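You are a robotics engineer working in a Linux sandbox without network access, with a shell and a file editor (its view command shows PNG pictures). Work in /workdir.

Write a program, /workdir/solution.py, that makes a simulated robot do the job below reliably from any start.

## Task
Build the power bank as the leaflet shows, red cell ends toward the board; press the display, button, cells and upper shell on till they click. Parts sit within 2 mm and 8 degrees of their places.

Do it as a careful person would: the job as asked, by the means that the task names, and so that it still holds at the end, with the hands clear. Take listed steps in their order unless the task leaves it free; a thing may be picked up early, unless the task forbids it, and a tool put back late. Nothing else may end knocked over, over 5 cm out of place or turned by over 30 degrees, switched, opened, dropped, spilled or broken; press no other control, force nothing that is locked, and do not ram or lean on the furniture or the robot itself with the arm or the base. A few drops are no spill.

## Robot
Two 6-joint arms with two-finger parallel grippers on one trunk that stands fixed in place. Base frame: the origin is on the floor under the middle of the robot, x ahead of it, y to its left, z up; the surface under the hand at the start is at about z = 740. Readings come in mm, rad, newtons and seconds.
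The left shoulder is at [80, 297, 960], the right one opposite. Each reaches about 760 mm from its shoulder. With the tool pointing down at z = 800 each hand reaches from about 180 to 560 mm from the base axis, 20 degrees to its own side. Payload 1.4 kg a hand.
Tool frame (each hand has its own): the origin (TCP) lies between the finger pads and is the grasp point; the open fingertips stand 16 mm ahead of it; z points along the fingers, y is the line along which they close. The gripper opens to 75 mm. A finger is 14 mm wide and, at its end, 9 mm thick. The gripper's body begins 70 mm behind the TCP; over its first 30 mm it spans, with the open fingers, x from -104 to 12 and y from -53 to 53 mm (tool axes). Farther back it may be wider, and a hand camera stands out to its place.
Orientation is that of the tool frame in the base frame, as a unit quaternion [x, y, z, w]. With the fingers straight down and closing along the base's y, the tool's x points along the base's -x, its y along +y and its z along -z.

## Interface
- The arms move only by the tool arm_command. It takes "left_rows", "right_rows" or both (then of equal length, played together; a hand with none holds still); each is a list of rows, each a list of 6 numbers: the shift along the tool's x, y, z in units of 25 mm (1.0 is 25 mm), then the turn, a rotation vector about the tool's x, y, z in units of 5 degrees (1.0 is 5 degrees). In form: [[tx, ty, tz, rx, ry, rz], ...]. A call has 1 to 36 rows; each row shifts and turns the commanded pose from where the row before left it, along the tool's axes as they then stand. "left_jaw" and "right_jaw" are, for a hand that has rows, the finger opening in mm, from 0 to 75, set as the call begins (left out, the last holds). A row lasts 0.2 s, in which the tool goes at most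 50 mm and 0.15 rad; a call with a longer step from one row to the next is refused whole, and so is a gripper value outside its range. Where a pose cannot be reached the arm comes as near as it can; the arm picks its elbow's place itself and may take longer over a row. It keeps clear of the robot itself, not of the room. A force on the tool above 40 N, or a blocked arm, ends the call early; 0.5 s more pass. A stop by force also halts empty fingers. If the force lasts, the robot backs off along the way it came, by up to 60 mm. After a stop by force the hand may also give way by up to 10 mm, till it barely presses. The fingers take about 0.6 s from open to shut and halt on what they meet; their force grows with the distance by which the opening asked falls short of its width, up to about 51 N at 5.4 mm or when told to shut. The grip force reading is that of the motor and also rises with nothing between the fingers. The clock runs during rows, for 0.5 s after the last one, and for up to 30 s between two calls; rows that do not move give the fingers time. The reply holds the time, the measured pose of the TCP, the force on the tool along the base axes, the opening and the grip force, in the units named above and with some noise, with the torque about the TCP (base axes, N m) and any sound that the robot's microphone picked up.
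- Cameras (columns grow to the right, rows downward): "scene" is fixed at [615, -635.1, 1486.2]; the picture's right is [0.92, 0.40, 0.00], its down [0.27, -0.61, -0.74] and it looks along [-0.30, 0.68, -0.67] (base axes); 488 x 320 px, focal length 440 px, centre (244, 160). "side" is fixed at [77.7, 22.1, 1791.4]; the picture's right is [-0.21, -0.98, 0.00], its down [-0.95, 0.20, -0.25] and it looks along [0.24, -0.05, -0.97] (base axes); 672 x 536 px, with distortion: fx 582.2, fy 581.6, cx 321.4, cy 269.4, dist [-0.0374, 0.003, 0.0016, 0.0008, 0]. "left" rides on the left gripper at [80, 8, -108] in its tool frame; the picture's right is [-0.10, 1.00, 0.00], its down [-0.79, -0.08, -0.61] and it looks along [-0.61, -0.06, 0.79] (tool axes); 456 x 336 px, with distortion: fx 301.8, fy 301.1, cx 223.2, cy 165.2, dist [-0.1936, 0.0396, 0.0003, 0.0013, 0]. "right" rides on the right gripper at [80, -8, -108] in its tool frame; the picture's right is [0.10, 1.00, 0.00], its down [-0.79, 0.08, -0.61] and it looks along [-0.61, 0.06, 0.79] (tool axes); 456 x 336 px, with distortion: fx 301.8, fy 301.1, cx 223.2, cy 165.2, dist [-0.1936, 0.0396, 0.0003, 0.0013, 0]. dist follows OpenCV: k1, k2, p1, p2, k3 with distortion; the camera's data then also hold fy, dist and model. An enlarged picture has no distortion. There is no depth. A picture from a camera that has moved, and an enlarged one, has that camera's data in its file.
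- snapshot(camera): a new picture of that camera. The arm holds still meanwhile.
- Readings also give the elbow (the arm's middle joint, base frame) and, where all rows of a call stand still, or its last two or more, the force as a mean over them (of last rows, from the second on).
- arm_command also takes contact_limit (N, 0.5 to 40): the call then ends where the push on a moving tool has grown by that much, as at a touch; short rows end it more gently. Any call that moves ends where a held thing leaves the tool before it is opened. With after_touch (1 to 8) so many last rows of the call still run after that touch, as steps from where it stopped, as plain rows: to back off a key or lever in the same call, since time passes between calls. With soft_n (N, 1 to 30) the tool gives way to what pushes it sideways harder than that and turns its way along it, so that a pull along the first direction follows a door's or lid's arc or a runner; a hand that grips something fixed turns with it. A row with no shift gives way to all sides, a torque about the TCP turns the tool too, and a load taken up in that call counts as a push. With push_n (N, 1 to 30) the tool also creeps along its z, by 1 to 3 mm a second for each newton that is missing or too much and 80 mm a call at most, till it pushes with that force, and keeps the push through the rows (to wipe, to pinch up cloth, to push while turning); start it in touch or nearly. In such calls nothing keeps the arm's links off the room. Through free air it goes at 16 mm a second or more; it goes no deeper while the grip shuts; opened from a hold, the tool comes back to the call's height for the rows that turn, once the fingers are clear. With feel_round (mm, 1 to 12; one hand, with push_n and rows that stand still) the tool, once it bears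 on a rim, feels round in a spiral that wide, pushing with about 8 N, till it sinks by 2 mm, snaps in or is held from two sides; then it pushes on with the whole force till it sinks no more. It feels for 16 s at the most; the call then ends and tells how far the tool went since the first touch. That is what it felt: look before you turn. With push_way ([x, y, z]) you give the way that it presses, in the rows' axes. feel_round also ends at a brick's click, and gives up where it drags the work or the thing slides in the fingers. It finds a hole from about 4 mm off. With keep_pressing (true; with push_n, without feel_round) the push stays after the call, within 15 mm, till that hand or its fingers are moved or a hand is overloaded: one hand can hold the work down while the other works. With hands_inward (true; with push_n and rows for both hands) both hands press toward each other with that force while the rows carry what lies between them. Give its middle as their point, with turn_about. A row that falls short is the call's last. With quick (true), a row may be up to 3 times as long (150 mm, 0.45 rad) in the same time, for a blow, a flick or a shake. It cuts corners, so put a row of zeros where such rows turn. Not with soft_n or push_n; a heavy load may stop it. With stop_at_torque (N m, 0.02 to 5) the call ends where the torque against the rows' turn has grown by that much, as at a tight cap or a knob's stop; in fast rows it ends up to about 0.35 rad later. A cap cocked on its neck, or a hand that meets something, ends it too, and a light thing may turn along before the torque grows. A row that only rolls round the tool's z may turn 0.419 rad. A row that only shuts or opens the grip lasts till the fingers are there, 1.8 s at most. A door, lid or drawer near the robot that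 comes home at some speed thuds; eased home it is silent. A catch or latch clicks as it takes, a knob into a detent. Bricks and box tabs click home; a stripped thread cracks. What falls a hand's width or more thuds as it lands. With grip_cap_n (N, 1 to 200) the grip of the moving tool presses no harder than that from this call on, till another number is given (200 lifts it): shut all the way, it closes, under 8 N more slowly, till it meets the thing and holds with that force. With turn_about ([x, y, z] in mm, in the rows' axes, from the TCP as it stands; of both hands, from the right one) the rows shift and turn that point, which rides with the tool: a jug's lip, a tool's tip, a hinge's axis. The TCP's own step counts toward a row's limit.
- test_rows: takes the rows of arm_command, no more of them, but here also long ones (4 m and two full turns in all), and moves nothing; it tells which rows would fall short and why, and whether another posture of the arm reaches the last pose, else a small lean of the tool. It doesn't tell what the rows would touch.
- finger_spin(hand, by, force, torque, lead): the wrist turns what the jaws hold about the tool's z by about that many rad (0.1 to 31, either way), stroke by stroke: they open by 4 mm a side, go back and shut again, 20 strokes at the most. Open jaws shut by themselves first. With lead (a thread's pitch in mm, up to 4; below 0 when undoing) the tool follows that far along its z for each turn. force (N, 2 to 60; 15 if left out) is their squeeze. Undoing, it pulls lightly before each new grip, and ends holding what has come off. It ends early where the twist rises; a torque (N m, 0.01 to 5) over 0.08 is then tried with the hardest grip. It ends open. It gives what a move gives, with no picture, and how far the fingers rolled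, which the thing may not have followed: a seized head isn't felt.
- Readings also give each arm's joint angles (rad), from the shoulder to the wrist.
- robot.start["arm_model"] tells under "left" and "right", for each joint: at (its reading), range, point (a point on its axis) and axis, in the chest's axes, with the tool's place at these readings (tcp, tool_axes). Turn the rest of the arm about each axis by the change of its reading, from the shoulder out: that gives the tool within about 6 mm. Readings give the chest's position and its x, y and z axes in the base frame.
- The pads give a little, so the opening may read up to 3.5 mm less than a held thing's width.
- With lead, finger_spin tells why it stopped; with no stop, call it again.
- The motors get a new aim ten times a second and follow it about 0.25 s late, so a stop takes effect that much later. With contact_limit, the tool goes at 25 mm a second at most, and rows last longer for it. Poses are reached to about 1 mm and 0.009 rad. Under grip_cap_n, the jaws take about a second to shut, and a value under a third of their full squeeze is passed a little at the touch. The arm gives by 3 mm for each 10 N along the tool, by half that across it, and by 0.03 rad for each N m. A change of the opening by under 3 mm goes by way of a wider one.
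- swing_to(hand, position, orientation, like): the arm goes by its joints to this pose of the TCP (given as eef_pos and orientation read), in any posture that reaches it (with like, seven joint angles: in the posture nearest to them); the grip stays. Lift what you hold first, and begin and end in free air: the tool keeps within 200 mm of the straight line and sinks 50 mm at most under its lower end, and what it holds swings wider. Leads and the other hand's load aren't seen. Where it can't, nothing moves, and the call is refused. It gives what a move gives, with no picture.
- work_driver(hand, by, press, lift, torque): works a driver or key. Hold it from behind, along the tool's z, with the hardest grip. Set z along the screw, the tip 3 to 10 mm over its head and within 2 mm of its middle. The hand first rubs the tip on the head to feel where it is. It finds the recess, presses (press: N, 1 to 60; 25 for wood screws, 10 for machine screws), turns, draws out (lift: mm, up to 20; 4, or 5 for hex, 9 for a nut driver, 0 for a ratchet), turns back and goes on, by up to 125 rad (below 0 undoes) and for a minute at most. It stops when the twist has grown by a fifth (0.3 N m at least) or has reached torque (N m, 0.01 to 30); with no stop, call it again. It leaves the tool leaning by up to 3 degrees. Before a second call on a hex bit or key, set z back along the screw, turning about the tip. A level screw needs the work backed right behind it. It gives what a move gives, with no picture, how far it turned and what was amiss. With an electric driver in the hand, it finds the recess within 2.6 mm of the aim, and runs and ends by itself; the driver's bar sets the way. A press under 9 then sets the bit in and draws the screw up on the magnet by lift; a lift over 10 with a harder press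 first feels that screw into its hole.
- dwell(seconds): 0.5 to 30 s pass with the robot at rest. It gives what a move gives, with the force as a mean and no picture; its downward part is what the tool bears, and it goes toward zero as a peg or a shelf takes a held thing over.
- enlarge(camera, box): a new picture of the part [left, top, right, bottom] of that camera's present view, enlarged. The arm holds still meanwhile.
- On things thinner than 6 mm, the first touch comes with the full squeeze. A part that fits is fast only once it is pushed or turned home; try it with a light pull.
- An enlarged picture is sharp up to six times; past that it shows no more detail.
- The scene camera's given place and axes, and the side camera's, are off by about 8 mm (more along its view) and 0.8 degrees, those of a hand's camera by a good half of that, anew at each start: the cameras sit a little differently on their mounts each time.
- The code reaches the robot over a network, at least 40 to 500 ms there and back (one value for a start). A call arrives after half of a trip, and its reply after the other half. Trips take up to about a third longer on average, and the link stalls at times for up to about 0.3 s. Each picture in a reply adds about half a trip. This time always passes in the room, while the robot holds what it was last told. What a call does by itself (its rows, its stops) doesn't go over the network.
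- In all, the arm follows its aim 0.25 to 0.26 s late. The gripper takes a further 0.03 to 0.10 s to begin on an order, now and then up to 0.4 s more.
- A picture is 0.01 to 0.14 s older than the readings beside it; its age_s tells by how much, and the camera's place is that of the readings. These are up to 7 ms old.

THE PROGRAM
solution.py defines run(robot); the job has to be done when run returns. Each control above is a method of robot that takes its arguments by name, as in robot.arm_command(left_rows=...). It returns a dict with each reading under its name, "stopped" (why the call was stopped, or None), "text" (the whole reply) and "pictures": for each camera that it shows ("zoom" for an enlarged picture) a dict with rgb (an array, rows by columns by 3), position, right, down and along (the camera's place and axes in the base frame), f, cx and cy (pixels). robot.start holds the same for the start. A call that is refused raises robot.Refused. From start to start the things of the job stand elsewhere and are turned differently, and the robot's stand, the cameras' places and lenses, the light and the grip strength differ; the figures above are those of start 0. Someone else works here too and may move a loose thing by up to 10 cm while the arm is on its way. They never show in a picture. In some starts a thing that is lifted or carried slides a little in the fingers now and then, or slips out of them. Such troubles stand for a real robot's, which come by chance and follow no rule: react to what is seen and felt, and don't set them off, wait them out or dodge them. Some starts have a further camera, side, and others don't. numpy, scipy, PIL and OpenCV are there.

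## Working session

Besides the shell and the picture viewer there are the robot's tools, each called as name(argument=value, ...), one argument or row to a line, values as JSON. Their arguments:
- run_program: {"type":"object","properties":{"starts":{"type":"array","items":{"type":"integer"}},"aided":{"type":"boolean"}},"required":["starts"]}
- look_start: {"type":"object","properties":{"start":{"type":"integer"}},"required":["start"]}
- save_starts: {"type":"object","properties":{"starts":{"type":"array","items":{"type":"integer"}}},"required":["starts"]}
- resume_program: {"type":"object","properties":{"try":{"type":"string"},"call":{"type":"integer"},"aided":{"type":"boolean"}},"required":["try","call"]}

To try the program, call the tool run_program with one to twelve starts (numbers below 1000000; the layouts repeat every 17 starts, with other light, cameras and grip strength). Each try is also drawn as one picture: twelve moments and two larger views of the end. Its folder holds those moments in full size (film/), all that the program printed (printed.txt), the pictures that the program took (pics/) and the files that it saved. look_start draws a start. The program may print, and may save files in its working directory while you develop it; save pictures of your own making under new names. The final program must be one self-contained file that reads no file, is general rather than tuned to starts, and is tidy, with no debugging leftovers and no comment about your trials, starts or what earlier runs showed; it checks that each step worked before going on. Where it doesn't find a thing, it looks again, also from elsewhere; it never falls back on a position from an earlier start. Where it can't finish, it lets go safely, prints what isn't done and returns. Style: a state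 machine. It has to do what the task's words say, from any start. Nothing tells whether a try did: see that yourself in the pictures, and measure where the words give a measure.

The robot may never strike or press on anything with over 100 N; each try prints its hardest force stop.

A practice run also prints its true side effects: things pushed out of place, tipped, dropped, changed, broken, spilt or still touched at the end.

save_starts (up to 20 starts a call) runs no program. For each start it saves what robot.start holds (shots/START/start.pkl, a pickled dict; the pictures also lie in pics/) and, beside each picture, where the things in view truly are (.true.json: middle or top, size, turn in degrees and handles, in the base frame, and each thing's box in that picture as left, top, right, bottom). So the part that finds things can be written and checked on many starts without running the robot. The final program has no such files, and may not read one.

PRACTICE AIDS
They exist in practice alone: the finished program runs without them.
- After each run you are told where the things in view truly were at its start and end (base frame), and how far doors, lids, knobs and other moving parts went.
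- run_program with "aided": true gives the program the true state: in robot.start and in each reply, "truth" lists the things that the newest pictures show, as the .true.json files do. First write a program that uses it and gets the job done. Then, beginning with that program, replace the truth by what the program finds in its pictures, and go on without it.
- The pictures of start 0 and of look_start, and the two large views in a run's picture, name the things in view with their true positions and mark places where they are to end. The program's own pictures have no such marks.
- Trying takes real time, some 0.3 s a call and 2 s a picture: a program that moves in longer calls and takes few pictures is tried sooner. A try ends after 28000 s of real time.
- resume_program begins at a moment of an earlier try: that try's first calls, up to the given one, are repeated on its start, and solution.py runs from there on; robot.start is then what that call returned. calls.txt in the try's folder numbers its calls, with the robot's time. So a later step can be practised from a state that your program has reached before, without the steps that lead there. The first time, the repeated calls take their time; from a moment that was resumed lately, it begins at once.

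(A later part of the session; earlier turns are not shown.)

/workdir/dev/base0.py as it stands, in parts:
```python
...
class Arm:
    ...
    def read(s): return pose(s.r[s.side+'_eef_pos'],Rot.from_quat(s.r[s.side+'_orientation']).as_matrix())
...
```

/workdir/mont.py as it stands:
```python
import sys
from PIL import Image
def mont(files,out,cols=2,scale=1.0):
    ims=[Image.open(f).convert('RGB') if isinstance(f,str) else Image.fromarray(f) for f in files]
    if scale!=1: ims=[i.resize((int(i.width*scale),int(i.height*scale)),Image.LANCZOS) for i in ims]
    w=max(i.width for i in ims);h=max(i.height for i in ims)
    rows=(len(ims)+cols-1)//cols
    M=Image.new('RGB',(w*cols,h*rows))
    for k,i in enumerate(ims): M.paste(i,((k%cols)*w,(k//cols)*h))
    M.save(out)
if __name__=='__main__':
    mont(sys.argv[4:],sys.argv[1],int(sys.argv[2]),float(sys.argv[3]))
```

run_program(
  starts=[17,18,19,20,21,22,23,24,25],
  aided=true,
)

```text
start 17: the program ran to its end; ended at 17 s after 26 calls; force stops 0; side effects: none; picture: runs/013_start17/film.png
truly, at the start (base frame, mm): white lower shell middle [291.0, -83.0, 747.0], turned -114.0 degrees; black contact bar middle [553.0, 36.0, 744.0], turned 0.0 degrees; yellow torch module middle [435.0, 43.0, 751.0], turned 63.0 degrees; green charger board middle [380.0, 233.0, 746.0], turned -154.0 degrees; blue charge display middle [491.0, -74.0, 750.0], turned 47.0 degrees; red button cap middle [223.0, 167.0, 748.0], turned -58.0 degrees; purple cell middle [290.0, 221.0, 749.0], turned 165.0 degrees; purple cell middle [381.0, 158.0, 751.0], turned -175.0 degrees; purple cell middle [511.0, 203.0, 752.0], turned -150.0 degrees; purple cell middle [272.0, 325.0, 749.0], turned -97.0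 degrees; grey upper shell middle [329.0, 409.0, 748.0], turned -6.0 degrees; red test lead middle [320.0, -360.0, 743.0]; red banana plug middle [430.0, -392.0, 745.0], turned -90.0 degrees; black banana plug middle [430.0, -458.0, 745.0], turned -90.0 degrees; red banana plug middle [430.0, -328.0, 745.0], turned -90.0 degrees
truly, at the end (base frame, mm): white lower shell middle [291.0, -83.0, 747.0], turned -114.0 degrees; black contact bar middle [553.0, 36.0, 744.0], turned 0.0 degrees; yellow torch module middle [435.0, 43.0, 751.0], turned 63.0 degrees; green charger board middle [380.0, 233.0, 746.0], turned -154.0 degrees; blue charge display middle [491.0, -74.0, 750.0], turned 47.0 degrees; red button cap middle [223.0, 167.0, 748.0], turned -58.0 degrees; purple cell middle [290.0, 221.0, 749.0], turned 165.0 degrees; purple cell middle [381.0, 158.0, 751.0], turned -175.0 degrees; purple cell middle [511.0, 203.0, 752.0], turned -150.0 degrees; purple cell middle [272.0, 325.0, 749.0], turned -97.0 degrees; grey upper shell middle [329.0, 409.0, 748.0], turned -6.0 degrees; red test lead middle [320.0, -360.0, 743.0]; red banana plug middle [430.0, -328.0, 745.0], turned -90.0 degrees; red banana plug middle [430.0, -392.0, 745.0], turned -90.0 degrees; black banana plug middle [430.0, -458.0, 745.0], turned -90.0 degrees

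start 18: the program ran to its end; ended at 17 s after 26 calls; force stops 0; side effects: none; picture: runs/013_start18/film.png
truly, at the start (base frame, mm): white lower shell middle [349.0, -147.0, 747.0], turned -82.0 degrees; black contact bar middle [502.0, 121.0, 751.0], turned -130.0 degrees; yellow torch module middle [544.0, 15.0, 751.0], turned -92.0 degrees; green charger board middle [604.0, -37.0, 746.0], turned -24.0 degrees; blue charge display middle [598.0, 15.0, 749.0], turned 51.0 degrees; red button cap middle [548.0, 122.0, 751.0], turned -168.0 degrees; purple cell middle [369.0, 188.0, 749.0], turned -71.0 degrees; purple cell middle [382.0, 56.0, 749.0], turned -103.0 degrees; purple cell middle [422.0, 193.0, 749.0], turned -91.0 degrees; purple cell middle [313.0, 126.0, 749.0], turned -104.0 degrees; grey upper shell middle [417.0, 357.0, 748.0], turned 21.0 degrees; red test lead middle [370.0, -410.0, 743.0]; black banana plug middle [480.0, -508.0, 745.0], turned -90.0 degrees; red banana plug middle [480.0, -442.0, 745.0], turned -90.0 degrees; red banana plug middle [480.0, -378.0, 745.0], turned -90.0 degrees
truly, at the end (base frame, mm): white lower shell middle [349.0, -147.0, 747.0], turned -82.0 degrees; black contact bar middle [502.0, 121.0, 751.0], turned -130.0 degrees; yellow torch module middle [544.0, 15.0, 751.0], turned -92.0 degrees; green charger board middle [604.0, -37.0, 746.0], turned -24.0 degrees; blue charge display middle [598.0, 15.0, 749.0], turned 51.0 degrees; red button cap middle [548.0, 122.0, 751.0], turned -168.0 degrees; purple cell middle [369.0, 188.0, 749.0], turned -71.0 degrees; purple cell middle [382.0, 56.0, 749.0], turned -103.0 degrees; purple cell middle [422.0, 193.0, 749.0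], turned -91.0 degrees; purple cell middle [313.0, 126.0, 749.0], turned -104.0 degrees; grey upper shell middle [417.0, 357.0, 748.0], turned 21.0 degrees; red test lead middle [370.0, -410.0, 743.0]; red banana plug middle [480.0, -378.0, 745.0], turned -90.0 degrees; red banana plug middle [480.0, -442.0, 745.0], turned -90.0 degrees; black banana plug middle [480.0, -508.0, 745.0], turned -90.0 degrees

start 19: the program ran to its end; ended at 15 s after 26 calls; force stops 0; side effects: none; picture: runs/013_start19/film.png
truly, at the start (base frame, mm): white lower shell middle [315.0, 25.0, 747.0], turned -90.0 degrees; black contact bar middle [371.0, -212.0, 748.0], turned -145.0 degrees; yellow torch module middle [345.0, -143.0, 748.0], turned 169.0 degrees; green charger board middle [487.0, -149.0, 747.0], turned 101.0 degrees; blue charge display middle [509.0, 67.0, 750.0], turned -28.0 degrees; red button cap middle [574.0, -143.0, 748.0], turned 50.0 degrees; purple cell middle [388.0, 109.0, 752.0], turned 2.0 degrees; purple cell middle [486.0, -68.0, 752.0], turned -109.0 degrees; purple cell middle [361.0, -18.0, 749.0], turned -110.0 degrees; purple cell middle [264.0, -138.0, 749.0], turned -56.0 degrees; grey upper shell middle [284.0, 285.0, 748.0], turned -68.0 degrees; red test lead middle [320.0, -410.0, 743.0]; red banana plug middle [429.0, -442.0, 745.0], turned -90.0 degrees; red banana plug middle [429.0, -378.0, 745.0], turned -90.0 degrees; black banana plug middle [430.0, -508.0, 745.0], turned -90.0 degrees
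truly, at the end (base frame, mm): white lower shell middle [315.0, 25.0, 747.0], turned -90.0 degrees; black contact bar middle [371.0, -212.0, 748.0], turned -145.0 degrees; yellow torch module middle [345.0, -143.0, 748.0], turned 169.0 degrees; green charger board middle [487.0, -149.0, 747.0], turned 101.0 degrees; blue charge display middle [509.0, 67.0, 750.0], turned -28.0 degrees; red button cap middle [574.0, -143.0, 748.0], turned 50.0 degrees; purple cell middle [388.0, 109.0, 752.0], turned 2.0 degrees; purple cell middle [486.0, -68.0, 752.0], turned -109.0 degrees; purple cell middle [361.0, -18.0, 749.0], turned -110.0 degrees; purple cell middle [264.0, -138.0, 749.0], turned -56.0 degrees; grey upper shell middle [284.0, 285.0, 748.0], turned -68.0 degrees; red test lead middle [320.0, -410.0, 743.0]; red banana plug middle [429.0, -378.0, 745.0], turned -90.0 degrees; red banana plug middle [429.0, -442.0, 745.0], turned -90.0 degrees; black banana plug middle [430.0, -508.0, 745.0], turned -90.0 degrees

start 20: the program ran to its end; ended at 15 s after 26 calls; force stops 0; side effects: none; picture: runs/013_start20/film.png
truly, at the start (base frame, mm): white lower shell middle [306.0, 31.0, 747.0], turned 90.0 degrees; black contact bar middle [277.0, -243.0, 748.0], turned -81.0 degrees; yellow torch module middle [456.0, -238.0, 748.0], turned -101.0 degrees; green charger board middle [243.0, 76.0, 744.0], turned -87.0 degrees; blue charge display middle [273.0, -109.0, 747.0], turned -74.0 degrees; red button cap middle [391.0, -38.0, 751.0], turned -22.0 degrees; purple cell middle [247.0, 182.0, 749.0], turned 37.0 degrees; purple cell middle [447.0, 66.0, 752.0], turned -70.0 degrees; purple cell middle [465.0, -42.0,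 752.0], turned 19.0 degrees; purple cell middle [536.0, 234.0, 752.0], turned 93.0 degrees; grey upper shell middle [331.0, 304.0, 748.0], turned 93.0 degrees; red banana plug middle [429.0, -378.0, 745.0], turned -90.0 degrees; red test lead middle [320.0, -410.0, 743.0]; red banana plug middle [429.0, -442.0, 745.0], turned -90.0 degrees; leaflet middle [706.0, 80.0, 873.0], turned -86.0 degrees
truly, at the end (base frame, mm): white lower shell middle [306.0, 31.0, 747.0], turned 90.0 degrees; black contact bar middle [277.0, -243.0, 748.0], turned -81.0 degrees; yellow torch module middle [456.0, -238.0, 748.0], turned -101.0 degrees; green charger board middle [243.0, 76.0, 744.0], turned -87.0 degrees; blue charge display middle [273.0, -109.0, 747.0], turned -74.0 degrees; red button cap middle [391.0, -38.0, 751.0], turned -22.0 degrees; purple cell middle [247.0, 182.0, 749.0], turned 37.0 degrees; purple cell middle [447.0, 66.0, 752.0], turned -70.0 degrees; purple cell middle [465.0, -42.0, 752.0], turned 19.0 degrees; purple cell middle [536.0, 234.0, 752.0], turned 93.0 degrees; grey upper shell middle [331.0, 304.0, 748.0], turned 93.0 degrees; red test lead middle [320.0, -410.0, 743.0]; red banana plug middle [429.0, -378.0, 745.0], turned -90.0 degrees; red banana plug middle [429.0, -442.0, 745.0], turned -90.0 degrees; black banana plug middle [430.0, -508.0, 745.0], turned -90.0 degrees

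start 21: the program ran to its end; ended at 17 s after 26 calls; force stops 0; side effects: none; picture: runs/013_start21/film.png
truly, at the start (base frame, mm): white lower shell middle [429.0, 41.0, 747.0], turned -131.0 degrees; black contact bar middle [477.0, -11.0, 751.0], turned 106.0 degrees; yellow torch module middle [300.0, -179.0, 748.0], turned 48.0 degrees; green charger board middle [458.0, -85.0, 747.0], turned -76.0 degrees; blue charge display middle [649.0, -68.0, 747.0], turned 169.0 degrees; red button cap middle [360.0, -63.0, 748.0], turned 35.0 degrees; purple cell middle [503.0, 203.0, 749.0], turned 100.0 degrees; purple cell middle [700.0, 50.0, 752.0], turned 51.0 degrees; purple cell middle [588.0, -96.0, 752.0], turned -108.0 degrees; purple cell middle [273.0, -24.0, 749.0], turned 87.0 degrees; grey upper shell middle [657.0, 209.0, 748.0], turned 147.0 degrees; red banana plug middle [213.0, -324.0, 745.0], turned -135.0 degrees; red test lead middle [113.0, -269.0, 743.0]; red banana plug middle [168.0, -369.0, 745.0], turned -135.0 degrees; leaflet middle [721.0, -208.0, 873.0], turned -129.0 degrees
truly, at the end (base frame, mm): white lower shell middle [429.0, 41.0, 747.0], turned -131.0 degrees; black contact bar middle [477.0, -11.0, 751.0], turned 106.0 degrees; yellow torch module middle [300.0, -179.0, 748.0], turned 48.0 degrees; green charger board middle [458.0, -85.0, 747.0], turned -76.0 degrees; blue charge display middle [649.0, -68.0, 747.0], turned 169.0 degrees; red button cap middle [360.0, -63.0, 748.0], turned 35.0 degrees; purple cell middle [503.0, 203.0, 749.0], turned 100.0 degrees; purple cell middle [700.0, 50.0, 752.0], turned 51.0 degrees; purple cell middle [588.0, -96.0, 752.0], turned -108.0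 degrees; purple cell middle [273.0, -24.0, 749.0], turned 87.0 degrees; grey upper shell middle [657.0, 209.0, 748.0], turned 147.0 degrees; red banana plug middle [213.0, -324.0, 745.0], turned -135.0 degrees; red banana plug middle [168.0, -369.0, 745.0], turned -135.0 degrees; red test lead middle [113.0, -269.0, 743.0]

start 22: the program ran to its end; ended at 18 s after 26 calls; force stops 0; side effects: none; picture: runs/013_start22/film.png
truly, at the start (base frame, mm): white lower shell middle [339.0, 1.0, 747.0], turned 75.0 degrees; black contact bar middle [260.0, -150.0, 748.0], turned -30.0 degrees; yellow torch module middle [539.0, -29.0, 751.0], turned -134.0 degrees; green charger board middle [388.0, -184.0, 751.0], turned -36.0 degrees; blue charge display middle [650.0, 51.0, 750.0], turned 99.0 degrees; red button cap middle [280.0, -266.0, 748.0], turned -46.0 degrees; purple cell middle [478.0, -177.0, 752.0], turned -71.0 degrees; purple cell middle [412.0, 132.0, 749.0], turned 76.0 degrees; purple cell middle [492.0, -110.0, 752.0], turned -47.0 degrees; purple cell middle [491.0, -306.0, 749.0], turned 137.0 degrees; grey upper shell middle [565.0, 208.0, 748.0], turned 45.0 degrees; red banana plug middle [213.0, -324.0, 745.0], turned -135.0 degrees; red test lead middle [113.0, -269.0, 743.0]; red banana plug middle [168.0, -369.0, 745.0], turned -135.0 degrees
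truly, at the end (base frame, mm): white lower shell middle [339.0, 1.0, 747.0], turned 75.0 degrees; black contact bar middle [260.0, -150.0, 748.0], turned -30.0 degrees; yellow torch module middle [539.0, -29.0, 751.0], turned -134.0 degrees; green charger board middle [388.0, -184.0, 751.0], turned -36.0 degrees; blue charge display middle [650.0, 51.0, 750.0], turned 99.0 degrees; red button cap middle [280.0, -266.0, 748.0], turned -46.0 degrees; purple cell middle [478.0, -177.0, 752.0], turned -71.0 degrees; purple cell middle [412.0, 132.0, 749.0], turned 76.0 degrees; purple cell middle [492.0, -110.0, 752.0], turned -47.0 degrees; purple cell middle [491.0, -306.0, 749.0], turned 137.0 degrees; grey upper shell middle [565.0, 208.0, 748.0], turned 45.0 degrees; red banana plug middle [213.0, -324.0, 745.0], turned -135.0 degrees; red banana plug middle [168.0, -369.0, 745.0], turned -135.0 degrees; red test lead middle [113.0, -269.0, 743.0]

start 23: the program ran to its end; ended at 16 s after 26 calls; force stops 0; side effects: none; picture: runs/013_start23/film.png
truly, at the start (base frame, mm): white lower shell middle [436.0, 67.0, 747.0], turned 90.0 degrees; black contact bar middle [701.0, 23.0, 750.0], turned -71.0 degrees; yellow torch module middle [703.0, 143.0, 748.0], turned -48.0 degrees; green charger board middle [524.0, -189.0, 744.0], turned 149.0 degrees; blue charge display middle [498.0, -98.0, 747.0], turned 129.0 degrees; red button cap middle [604.0, 210.0, 751.0], turned 13.0 degrees; purple cell middle [478.0, 252.0, 749.0], turned -17.0 degrees; purple cell middle [638.0, -42.0, 752.0], turned -57.0 degrees; purple cell middle [670.0, 230.0, 752.0], turned -51.0 degrees; purple cell middle [522.0, 68.0, 751.0], turned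 47.0 degrees; grey upper shell middle [513.0, 384.0, 748.0], turned 34.0 degrees; red test lead middle [470.0, -360.0, 743.0]; red banana plug middle [580.0, -392.0, 745.0], turned -90.0 degrees; black banana plug middle [580.0, -458.0, 745.0], turned -90.0 degrees; red banana plug middle [580.0, -328.0, 745.0], turned -90.0 degrees
truly, at the end (base frame, mm): white lower shell middle [436.0, 67.0, 747.0], turned 90.0 degrees; black contact bar middle [701.0, 23.0, 750.0], turned -71.0 degrees; yellow torch module middle [703.0, 143.0, 748.0], turned -48.0 degrees; green charger board middle [524.0, -189.0, 744.0], turned 149.0 degrees; blue charge display middle [498.0, -98.0, 747.0], turned 129.0 degrees; red button cap middle [604.0, 210.0, 751.0], turned 13.0 degrees; purple cell middle [478.0, 252.0, 749.0], turned -17.0 degrees; purple cell middle [638.0, -42.0, 752.0], turned -57.0 degrees; purple cell middle [670.0, 230.0, 752.0], turned -51.0 degrees; purple cell middle [522.0, 68.0, 751.0], turned 47.0 degrees; grey upper shell middle [513.0, 384.0, 748.0], turned 34.0 degrees; red test lead middle [470.0, -360.0, 743.0]; red banana plug middle [580.0, -328.0, 745.0], turned -90.0 degrees; red banana plug middle [580.0, -392.0, 745.0], turned -90.0 degrees

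start 24: the program ran to its end; ended at 16 s after 26 calls; force stops 0; side effects: none; picture: runs/013_start24/film.png
truly, at the start (base frame, mm): white lower shell middle [465.0, 50.0, 747.0], turned 136.0 degrees; black contact bar middle [347.0, -94.0, 748.0], turned -102.0 degrees; yellow torch module middle [321.0, -12.0, 748.0], turned 81.0 degrees; green charger board middle [383.0, 15.0, 744.0], turned -40.0 degrees; blue charge display middle [383.0, -263.0, 750.0], turned 126.0 degrees; red button cap middle [349.0, -393.0, 748.0], turned -60.0 degrees; purple cell middle [566.0, 40.0, 751.0], turned 119.0 degrees; purple cell middle [285.0, -176.0, 749.0], turned -12.0 degrees; purple cell middle [500.0, -141.0, 752.0], turned -65.0 degrees; purple cell middle [698.0, 142.0, 749.0], turned -49.0 degrees; grey upper shell middle [555.0, 165.0, 748.0], turned 43.0 degrees; red banana plug middle [213.0, -394.0, 745.0], turned -135.0 degrees; red test lead middle [113.0, -340.0, 743.0]; red banana plug middle [168.0, -440.0, 745.0], turned -135.0 degrees
truly, at the end (base frame, mm): white lower shell middle [465.0, 50.0, 747.0], turned 136.0 degrees; black contact bar middle [347.0, -94.0, 748.0], turned -102.0 degrees; yellow torch module middle [321.0, -12.0, 748.0], turned 81.0 degrees; green charger board middle [383.0, 15.0, 744.0], turned -40.0 degrees; blue charge display middle [383.0, -263.0, 750.0], turned 126.0 degrees; red button cap middle [349.0, -393.0, 748.0], turned -60.0 degrees; purple cell middle [566.0, 40.0, 751.0], turned 119.0 degrees; purple cell middle [285.0, -176.0, 749.0], turned -12.0 degrees; purple cell middle [500.0, -141.0, 752.0], turned -65.0 degrees; purple cell middle [698.0, 142.0, 749.0],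 turned -49.0 degrees; grey upper shell middle [555.0, 165.0, 748.0], turned 43.0 degrees; red banana plug middle [213.0, -394.0, 745.0], turned -135.0 degrees; red test lead middle [113.0, -340.0, 743.0]; red banana plug middle [168.0, -440.0, 745.0], turned -135.0 degrees; black banana plug middle [121.0, -486.0, 745.0], turned -135.0 degrees

start 25: the program ran to its end; ended at 16 s after 26 calls; force stops 0; side effects: none; picture: runs/013_start25/film.png
truly, at the start (base frame, mm): white lower shell middle [281.0, 8.0, 747.0], turned 138.0 degrees; black contact bar middle [430.0, 59.0, 751.0], turned -163.0 degrees; yellow torch module middle [487.0, 1.0, 751.0], turned -129.0 degrees; green charger board middle [275.0, -132.0, 744.0], turned 92.0 degrees; blue charge display middle [549.0, -37.0, 749.0], turned 136.0 degrees; red button cap middle [548.0, 22.0, 744.0], turned 92.0 degrees; purple cell middle [328.0, 174.0, 749.0], turned 116.0 degrees; purple cell middle [224.0, 181.0, 749.0], turned 68.0 degrees; purple cell middle [528.0, 177.0, 752.0], turned 120.0 degrees; purple cell middle [457.0, 354.0, 749.0], turned 80.0 degrees; grey upper shell middle [322.0, 347.0, 748.0], turned 146.0 degrees; red test lead middle [320.0, -410.0, 743.0]; red banana plug middle [430.0, -378.0, 745.0], turned -90.0 degrees; red banana plug middle [430.0, -442.0, 745.0], turned -90.0 degrees; leaflet middle [710.0, 66.0, 873.0], turned -96.0 degrees
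truly, at the end (base frame, mm): white lower shell middle [281.0, 8.0, 747.0], turned 138.0 degrees; black contact bar middle [430.0, 59.0, 751.0], turned -163.0 degrees; yellow torch module middle [487.0, 1.0, 751.0], turned -129.0 degrees; green charger board middle [275.0, -132.0, 744.0], turned 92.0 degrees; blue charge display middle [549.0, -37.0, 749.0], turned 136.0 degrees; red button cap middle [548.0, 22.0, 744.0], turned 92.0 degrees; purple cell middle [328.0, 174.0, 749.0], turned 116.0 degrees; purple cell middle [224.0, 181.0, 749.0], turned 68.0 degrees; purple cell middle [528.0, 177.0, 752.0], turned 120.0 degrees; purple cell middle [457.0, 354.0, 749.0], turned 80.0 degrees; grey upper shell middle [322.0, 347.0, 748.0], turned 146.0 degrees; red test lead middle [320.0, -410.0, 743.0]; red banana plug middle [430.0, -378.0, 745.0], turned -90.0 degrees; red banana plug middle [430.0, -442.0, 745.0], turned -90.0 degrees; black banana plug middle [430.0, -508.0, 745.0], turned -90.0 degrees
```

```bash
cd /workdir; ls -la --time-style=full-iso runs/013*/log.pkl | cut -c35-; rm -f tmp/*; python3 - <<'EOF'
exec(open('dev/lib.py').read())
ims=[]
for n in(17,21,23,25):
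    L=pickle.load(open('runs/013_start%d/log.pkl'%n,'rb'));ims+=[e[3]['rgb'] for e in L if e[0]=='pic' and e[2]=='full']
mont(ims,'tmp/a.png',4,1)
EOF
```

```text
026-12-21 07:16:43.516523101 +0000 runs/013_start17/log.pkl
026-12-21 07:16:46.936523244 +0000 runs/013_start18/log.pkl
026-12-21 07:16:28.712522480 +0000 runs/013_start19/log.pkl
026-12-21 07:16:26.904522405 +0000 runs/013_start20/log.pkl
026-12-21 07:16:57.656523693 +0000 runs/013_start21/log.pkl
026-12-21 07:16:45.920523202 +0000 runs/013_start22/log.pkl
026-12-21 07:16:46.416523222 +0000 runs/013_start23/log.pkl
026-12-21 07:16:28.952522490 +0000 runs/013_start24/log.pkl
026-12-21 07:16:26.877928266 +0000 runs/013_start25/log.pkl
```

```bash
cd /workdir && ls -la . src dev runs && wc -l src/* dev/*.py
```

```text
.:
total 52
drwxr-xr-x  9 agent agent 4096 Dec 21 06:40 .
drwxr-xr-x 22 root  root  4096 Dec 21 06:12 ..
drwxr-xr-x  2 agent agent 4096 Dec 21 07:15 dev
-rw-r--r--  1 agent agent  583 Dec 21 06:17 mont.py
drwxr-xr-x  2 agent agent 4096 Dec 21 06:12 pics
drwxr-xr-x 23 agent agent 4096 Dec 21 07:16 runs
drwxr-xr-x 31 agent agent 4096 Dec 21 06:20 shots
-rw-r--r--  1 agent agent 4723 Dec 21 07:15 solution.py
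drwxr-xr-x  2 agent agent 4096 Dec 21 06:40 src
drwxr-xr-x  3 agent agent 4096 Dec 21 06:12 start0
drwxr-xr-x  2 agent agent 4096 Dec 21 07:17 tmp

dev:
total 240
drwxr-xr-x 2 agent agent  4096 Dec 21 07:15 .
drwxr-xr-x 9 agent agent  4096 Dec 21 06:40 ..
-rw-r--r-- 1 agent agent  1711 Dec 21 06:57 P.json
-rw-r--r-- 1 agent agent 86073 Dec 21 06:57 a3.pkl
-rw-r--r-- 1 agent agent  1325 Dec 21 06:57 a3.py
-rw-r--r-- 1 agent agent 49956 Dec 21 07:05 a4.pkl
-rw-r--r-- 1 agent agent  1535 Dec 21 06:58 a4.py
-rw-r--r-- 1 agent agent  1856 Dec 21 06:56 b1.py
-rw-r--r-- 1 agent agent  1754 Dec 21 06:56 b2.py
-rw-r--r-- 1 agent agent  3931 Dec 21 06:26 base0.py
-rw-r--r-- 1 agent agent  1029 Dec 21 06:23 e1.py
-rw-r--r-- 1 agent agent  2119 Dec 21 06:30 e2.py
-rw-r--r-- 1 agent agent   809 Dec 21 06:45 e3.py
-rw-r--r-- 1 agent agent  1941 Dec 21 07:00 e4.py
-rw-r--r-- 1 agent agent   792 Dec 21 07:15 e5.py
-rw-r--r-- 1 agent agent  9321 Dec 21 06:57 f1.pkl
-rw-r--r-- 1 agent agent  1366 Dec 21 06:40 f1.py
-rw-r--r-- 1 agent agent  2014 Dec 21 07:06 k2.py
-rw-r--r-- 1 agent agent  1280 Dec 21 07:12 k3.py
-rw-r--r-- 1 agent agent  1192 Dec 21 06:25 kin.py
-rw-r--r-- 1 agent agent  3668 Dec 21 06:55 lib.py
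-rw-r--r-- 1 agent agent  2101 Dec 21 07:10 map.py
-rw-r--r-- 1 agent agent  6101 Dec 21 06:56 params.py
-rw-r--r-- 1 agent agent  1002 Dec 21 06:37 rect.py

runs:
total 92
drwxr-xr-x 23 agent agent 4096 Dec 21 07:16 .
drwxr-xr-x  9 agent agent 4096 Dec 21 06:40 ..
drwxr-xr-x  4 agent agent 4096 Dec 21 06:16 002_start0
drwxr-xr-x  4 agent agent 4096 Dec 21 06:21 004_start0
drwxr-xr-x  4 agent agent 4096 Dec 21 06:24 005_start3
drwxr-xr-x  4 agent agent 4096 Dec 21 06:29 006_start14
drwxr-xr-x  4 agent agent 4096 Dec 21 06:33 007_start14
drwxr-xr-x  4 agent agent 4096 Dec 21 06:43 008_start14
drwxr-xr-x  4 agent agent 4096 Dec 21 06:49 009_start14
drwxr-xr-x  4 agent agent 4096 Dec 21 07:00 010_start14
drwxr-xr-x  4 agent agent 4096 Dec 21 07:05 011_start14
drwxr-xr-x  4 agent agent 4096 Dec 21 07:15 012_start4
drwxr-xr-x  4 agent agent 4096 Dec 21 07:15 012_start6
drwxr-xr-x  4 agent agent 4096 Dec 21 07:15 012_start8
drwxr-xr-x  4 agent agent 4096 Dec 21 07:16 013_start17
drwxr-xr-x  4 agent agent 4096 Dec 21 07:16 013_start18
drwxr-xr-x  4 agent agent 4096 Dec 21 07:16 013_start19
drwxr-xr-x  4 agent agent 4096 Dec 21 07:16 013_start20
drwxr-xr-x  4 agent agent 4096 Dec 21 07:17 013_start21
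drwxr-xr-x  4 agent agent 4096 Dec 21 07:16 013_start22
drwxr-xr-x  4 agent agent 4096 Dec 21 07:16 013_start23
drwxr-xr-x  4 agent agent 4096 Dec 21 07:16 013_start24
drwxr-xr-x  4 agent agent 4096 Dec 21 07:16 013_start25

src:
total 36
drwxr-xr-x 2 agent agent  4096 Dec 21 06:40 .
drwxr-xr-x 9 agent agent  4096 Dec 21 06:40 ..
-rw-r--r-- 1 agent agent  1850 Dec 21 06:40 10_geom.py
-rw-r--r-- 1 agent agent  4624 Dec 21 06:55 20_shapes.py
-rw-r--r-- 1 agent agent   691 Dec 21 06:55 25_palette.py
-rw-r--r-- 1 agent agent 11215 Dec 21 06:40 30_vision.py
   85 src/10_geom.py
   91 src/20_shapes.py
   16 src/25_palette.py
  225 src/30_vision.py
   21 dev/a3.py
   25 dev/a4.py
   32 dev/b1.py
   29 dev/b2.py
   68 dev/base0.py
   20 dev/e1.py
   38 dev/e2.py
   17 dev/e3.py
   31 dev/e4.py
   16 dev/e5.py
   25 dev/f1.py
   36 dev/k2.py
   23 dev/k3.py
   27 dev/kin.py
   58 dev/lib.py
   29 dev/map.py
   78 dev/params.py
   16 dev/rect.py
 1006 total
```

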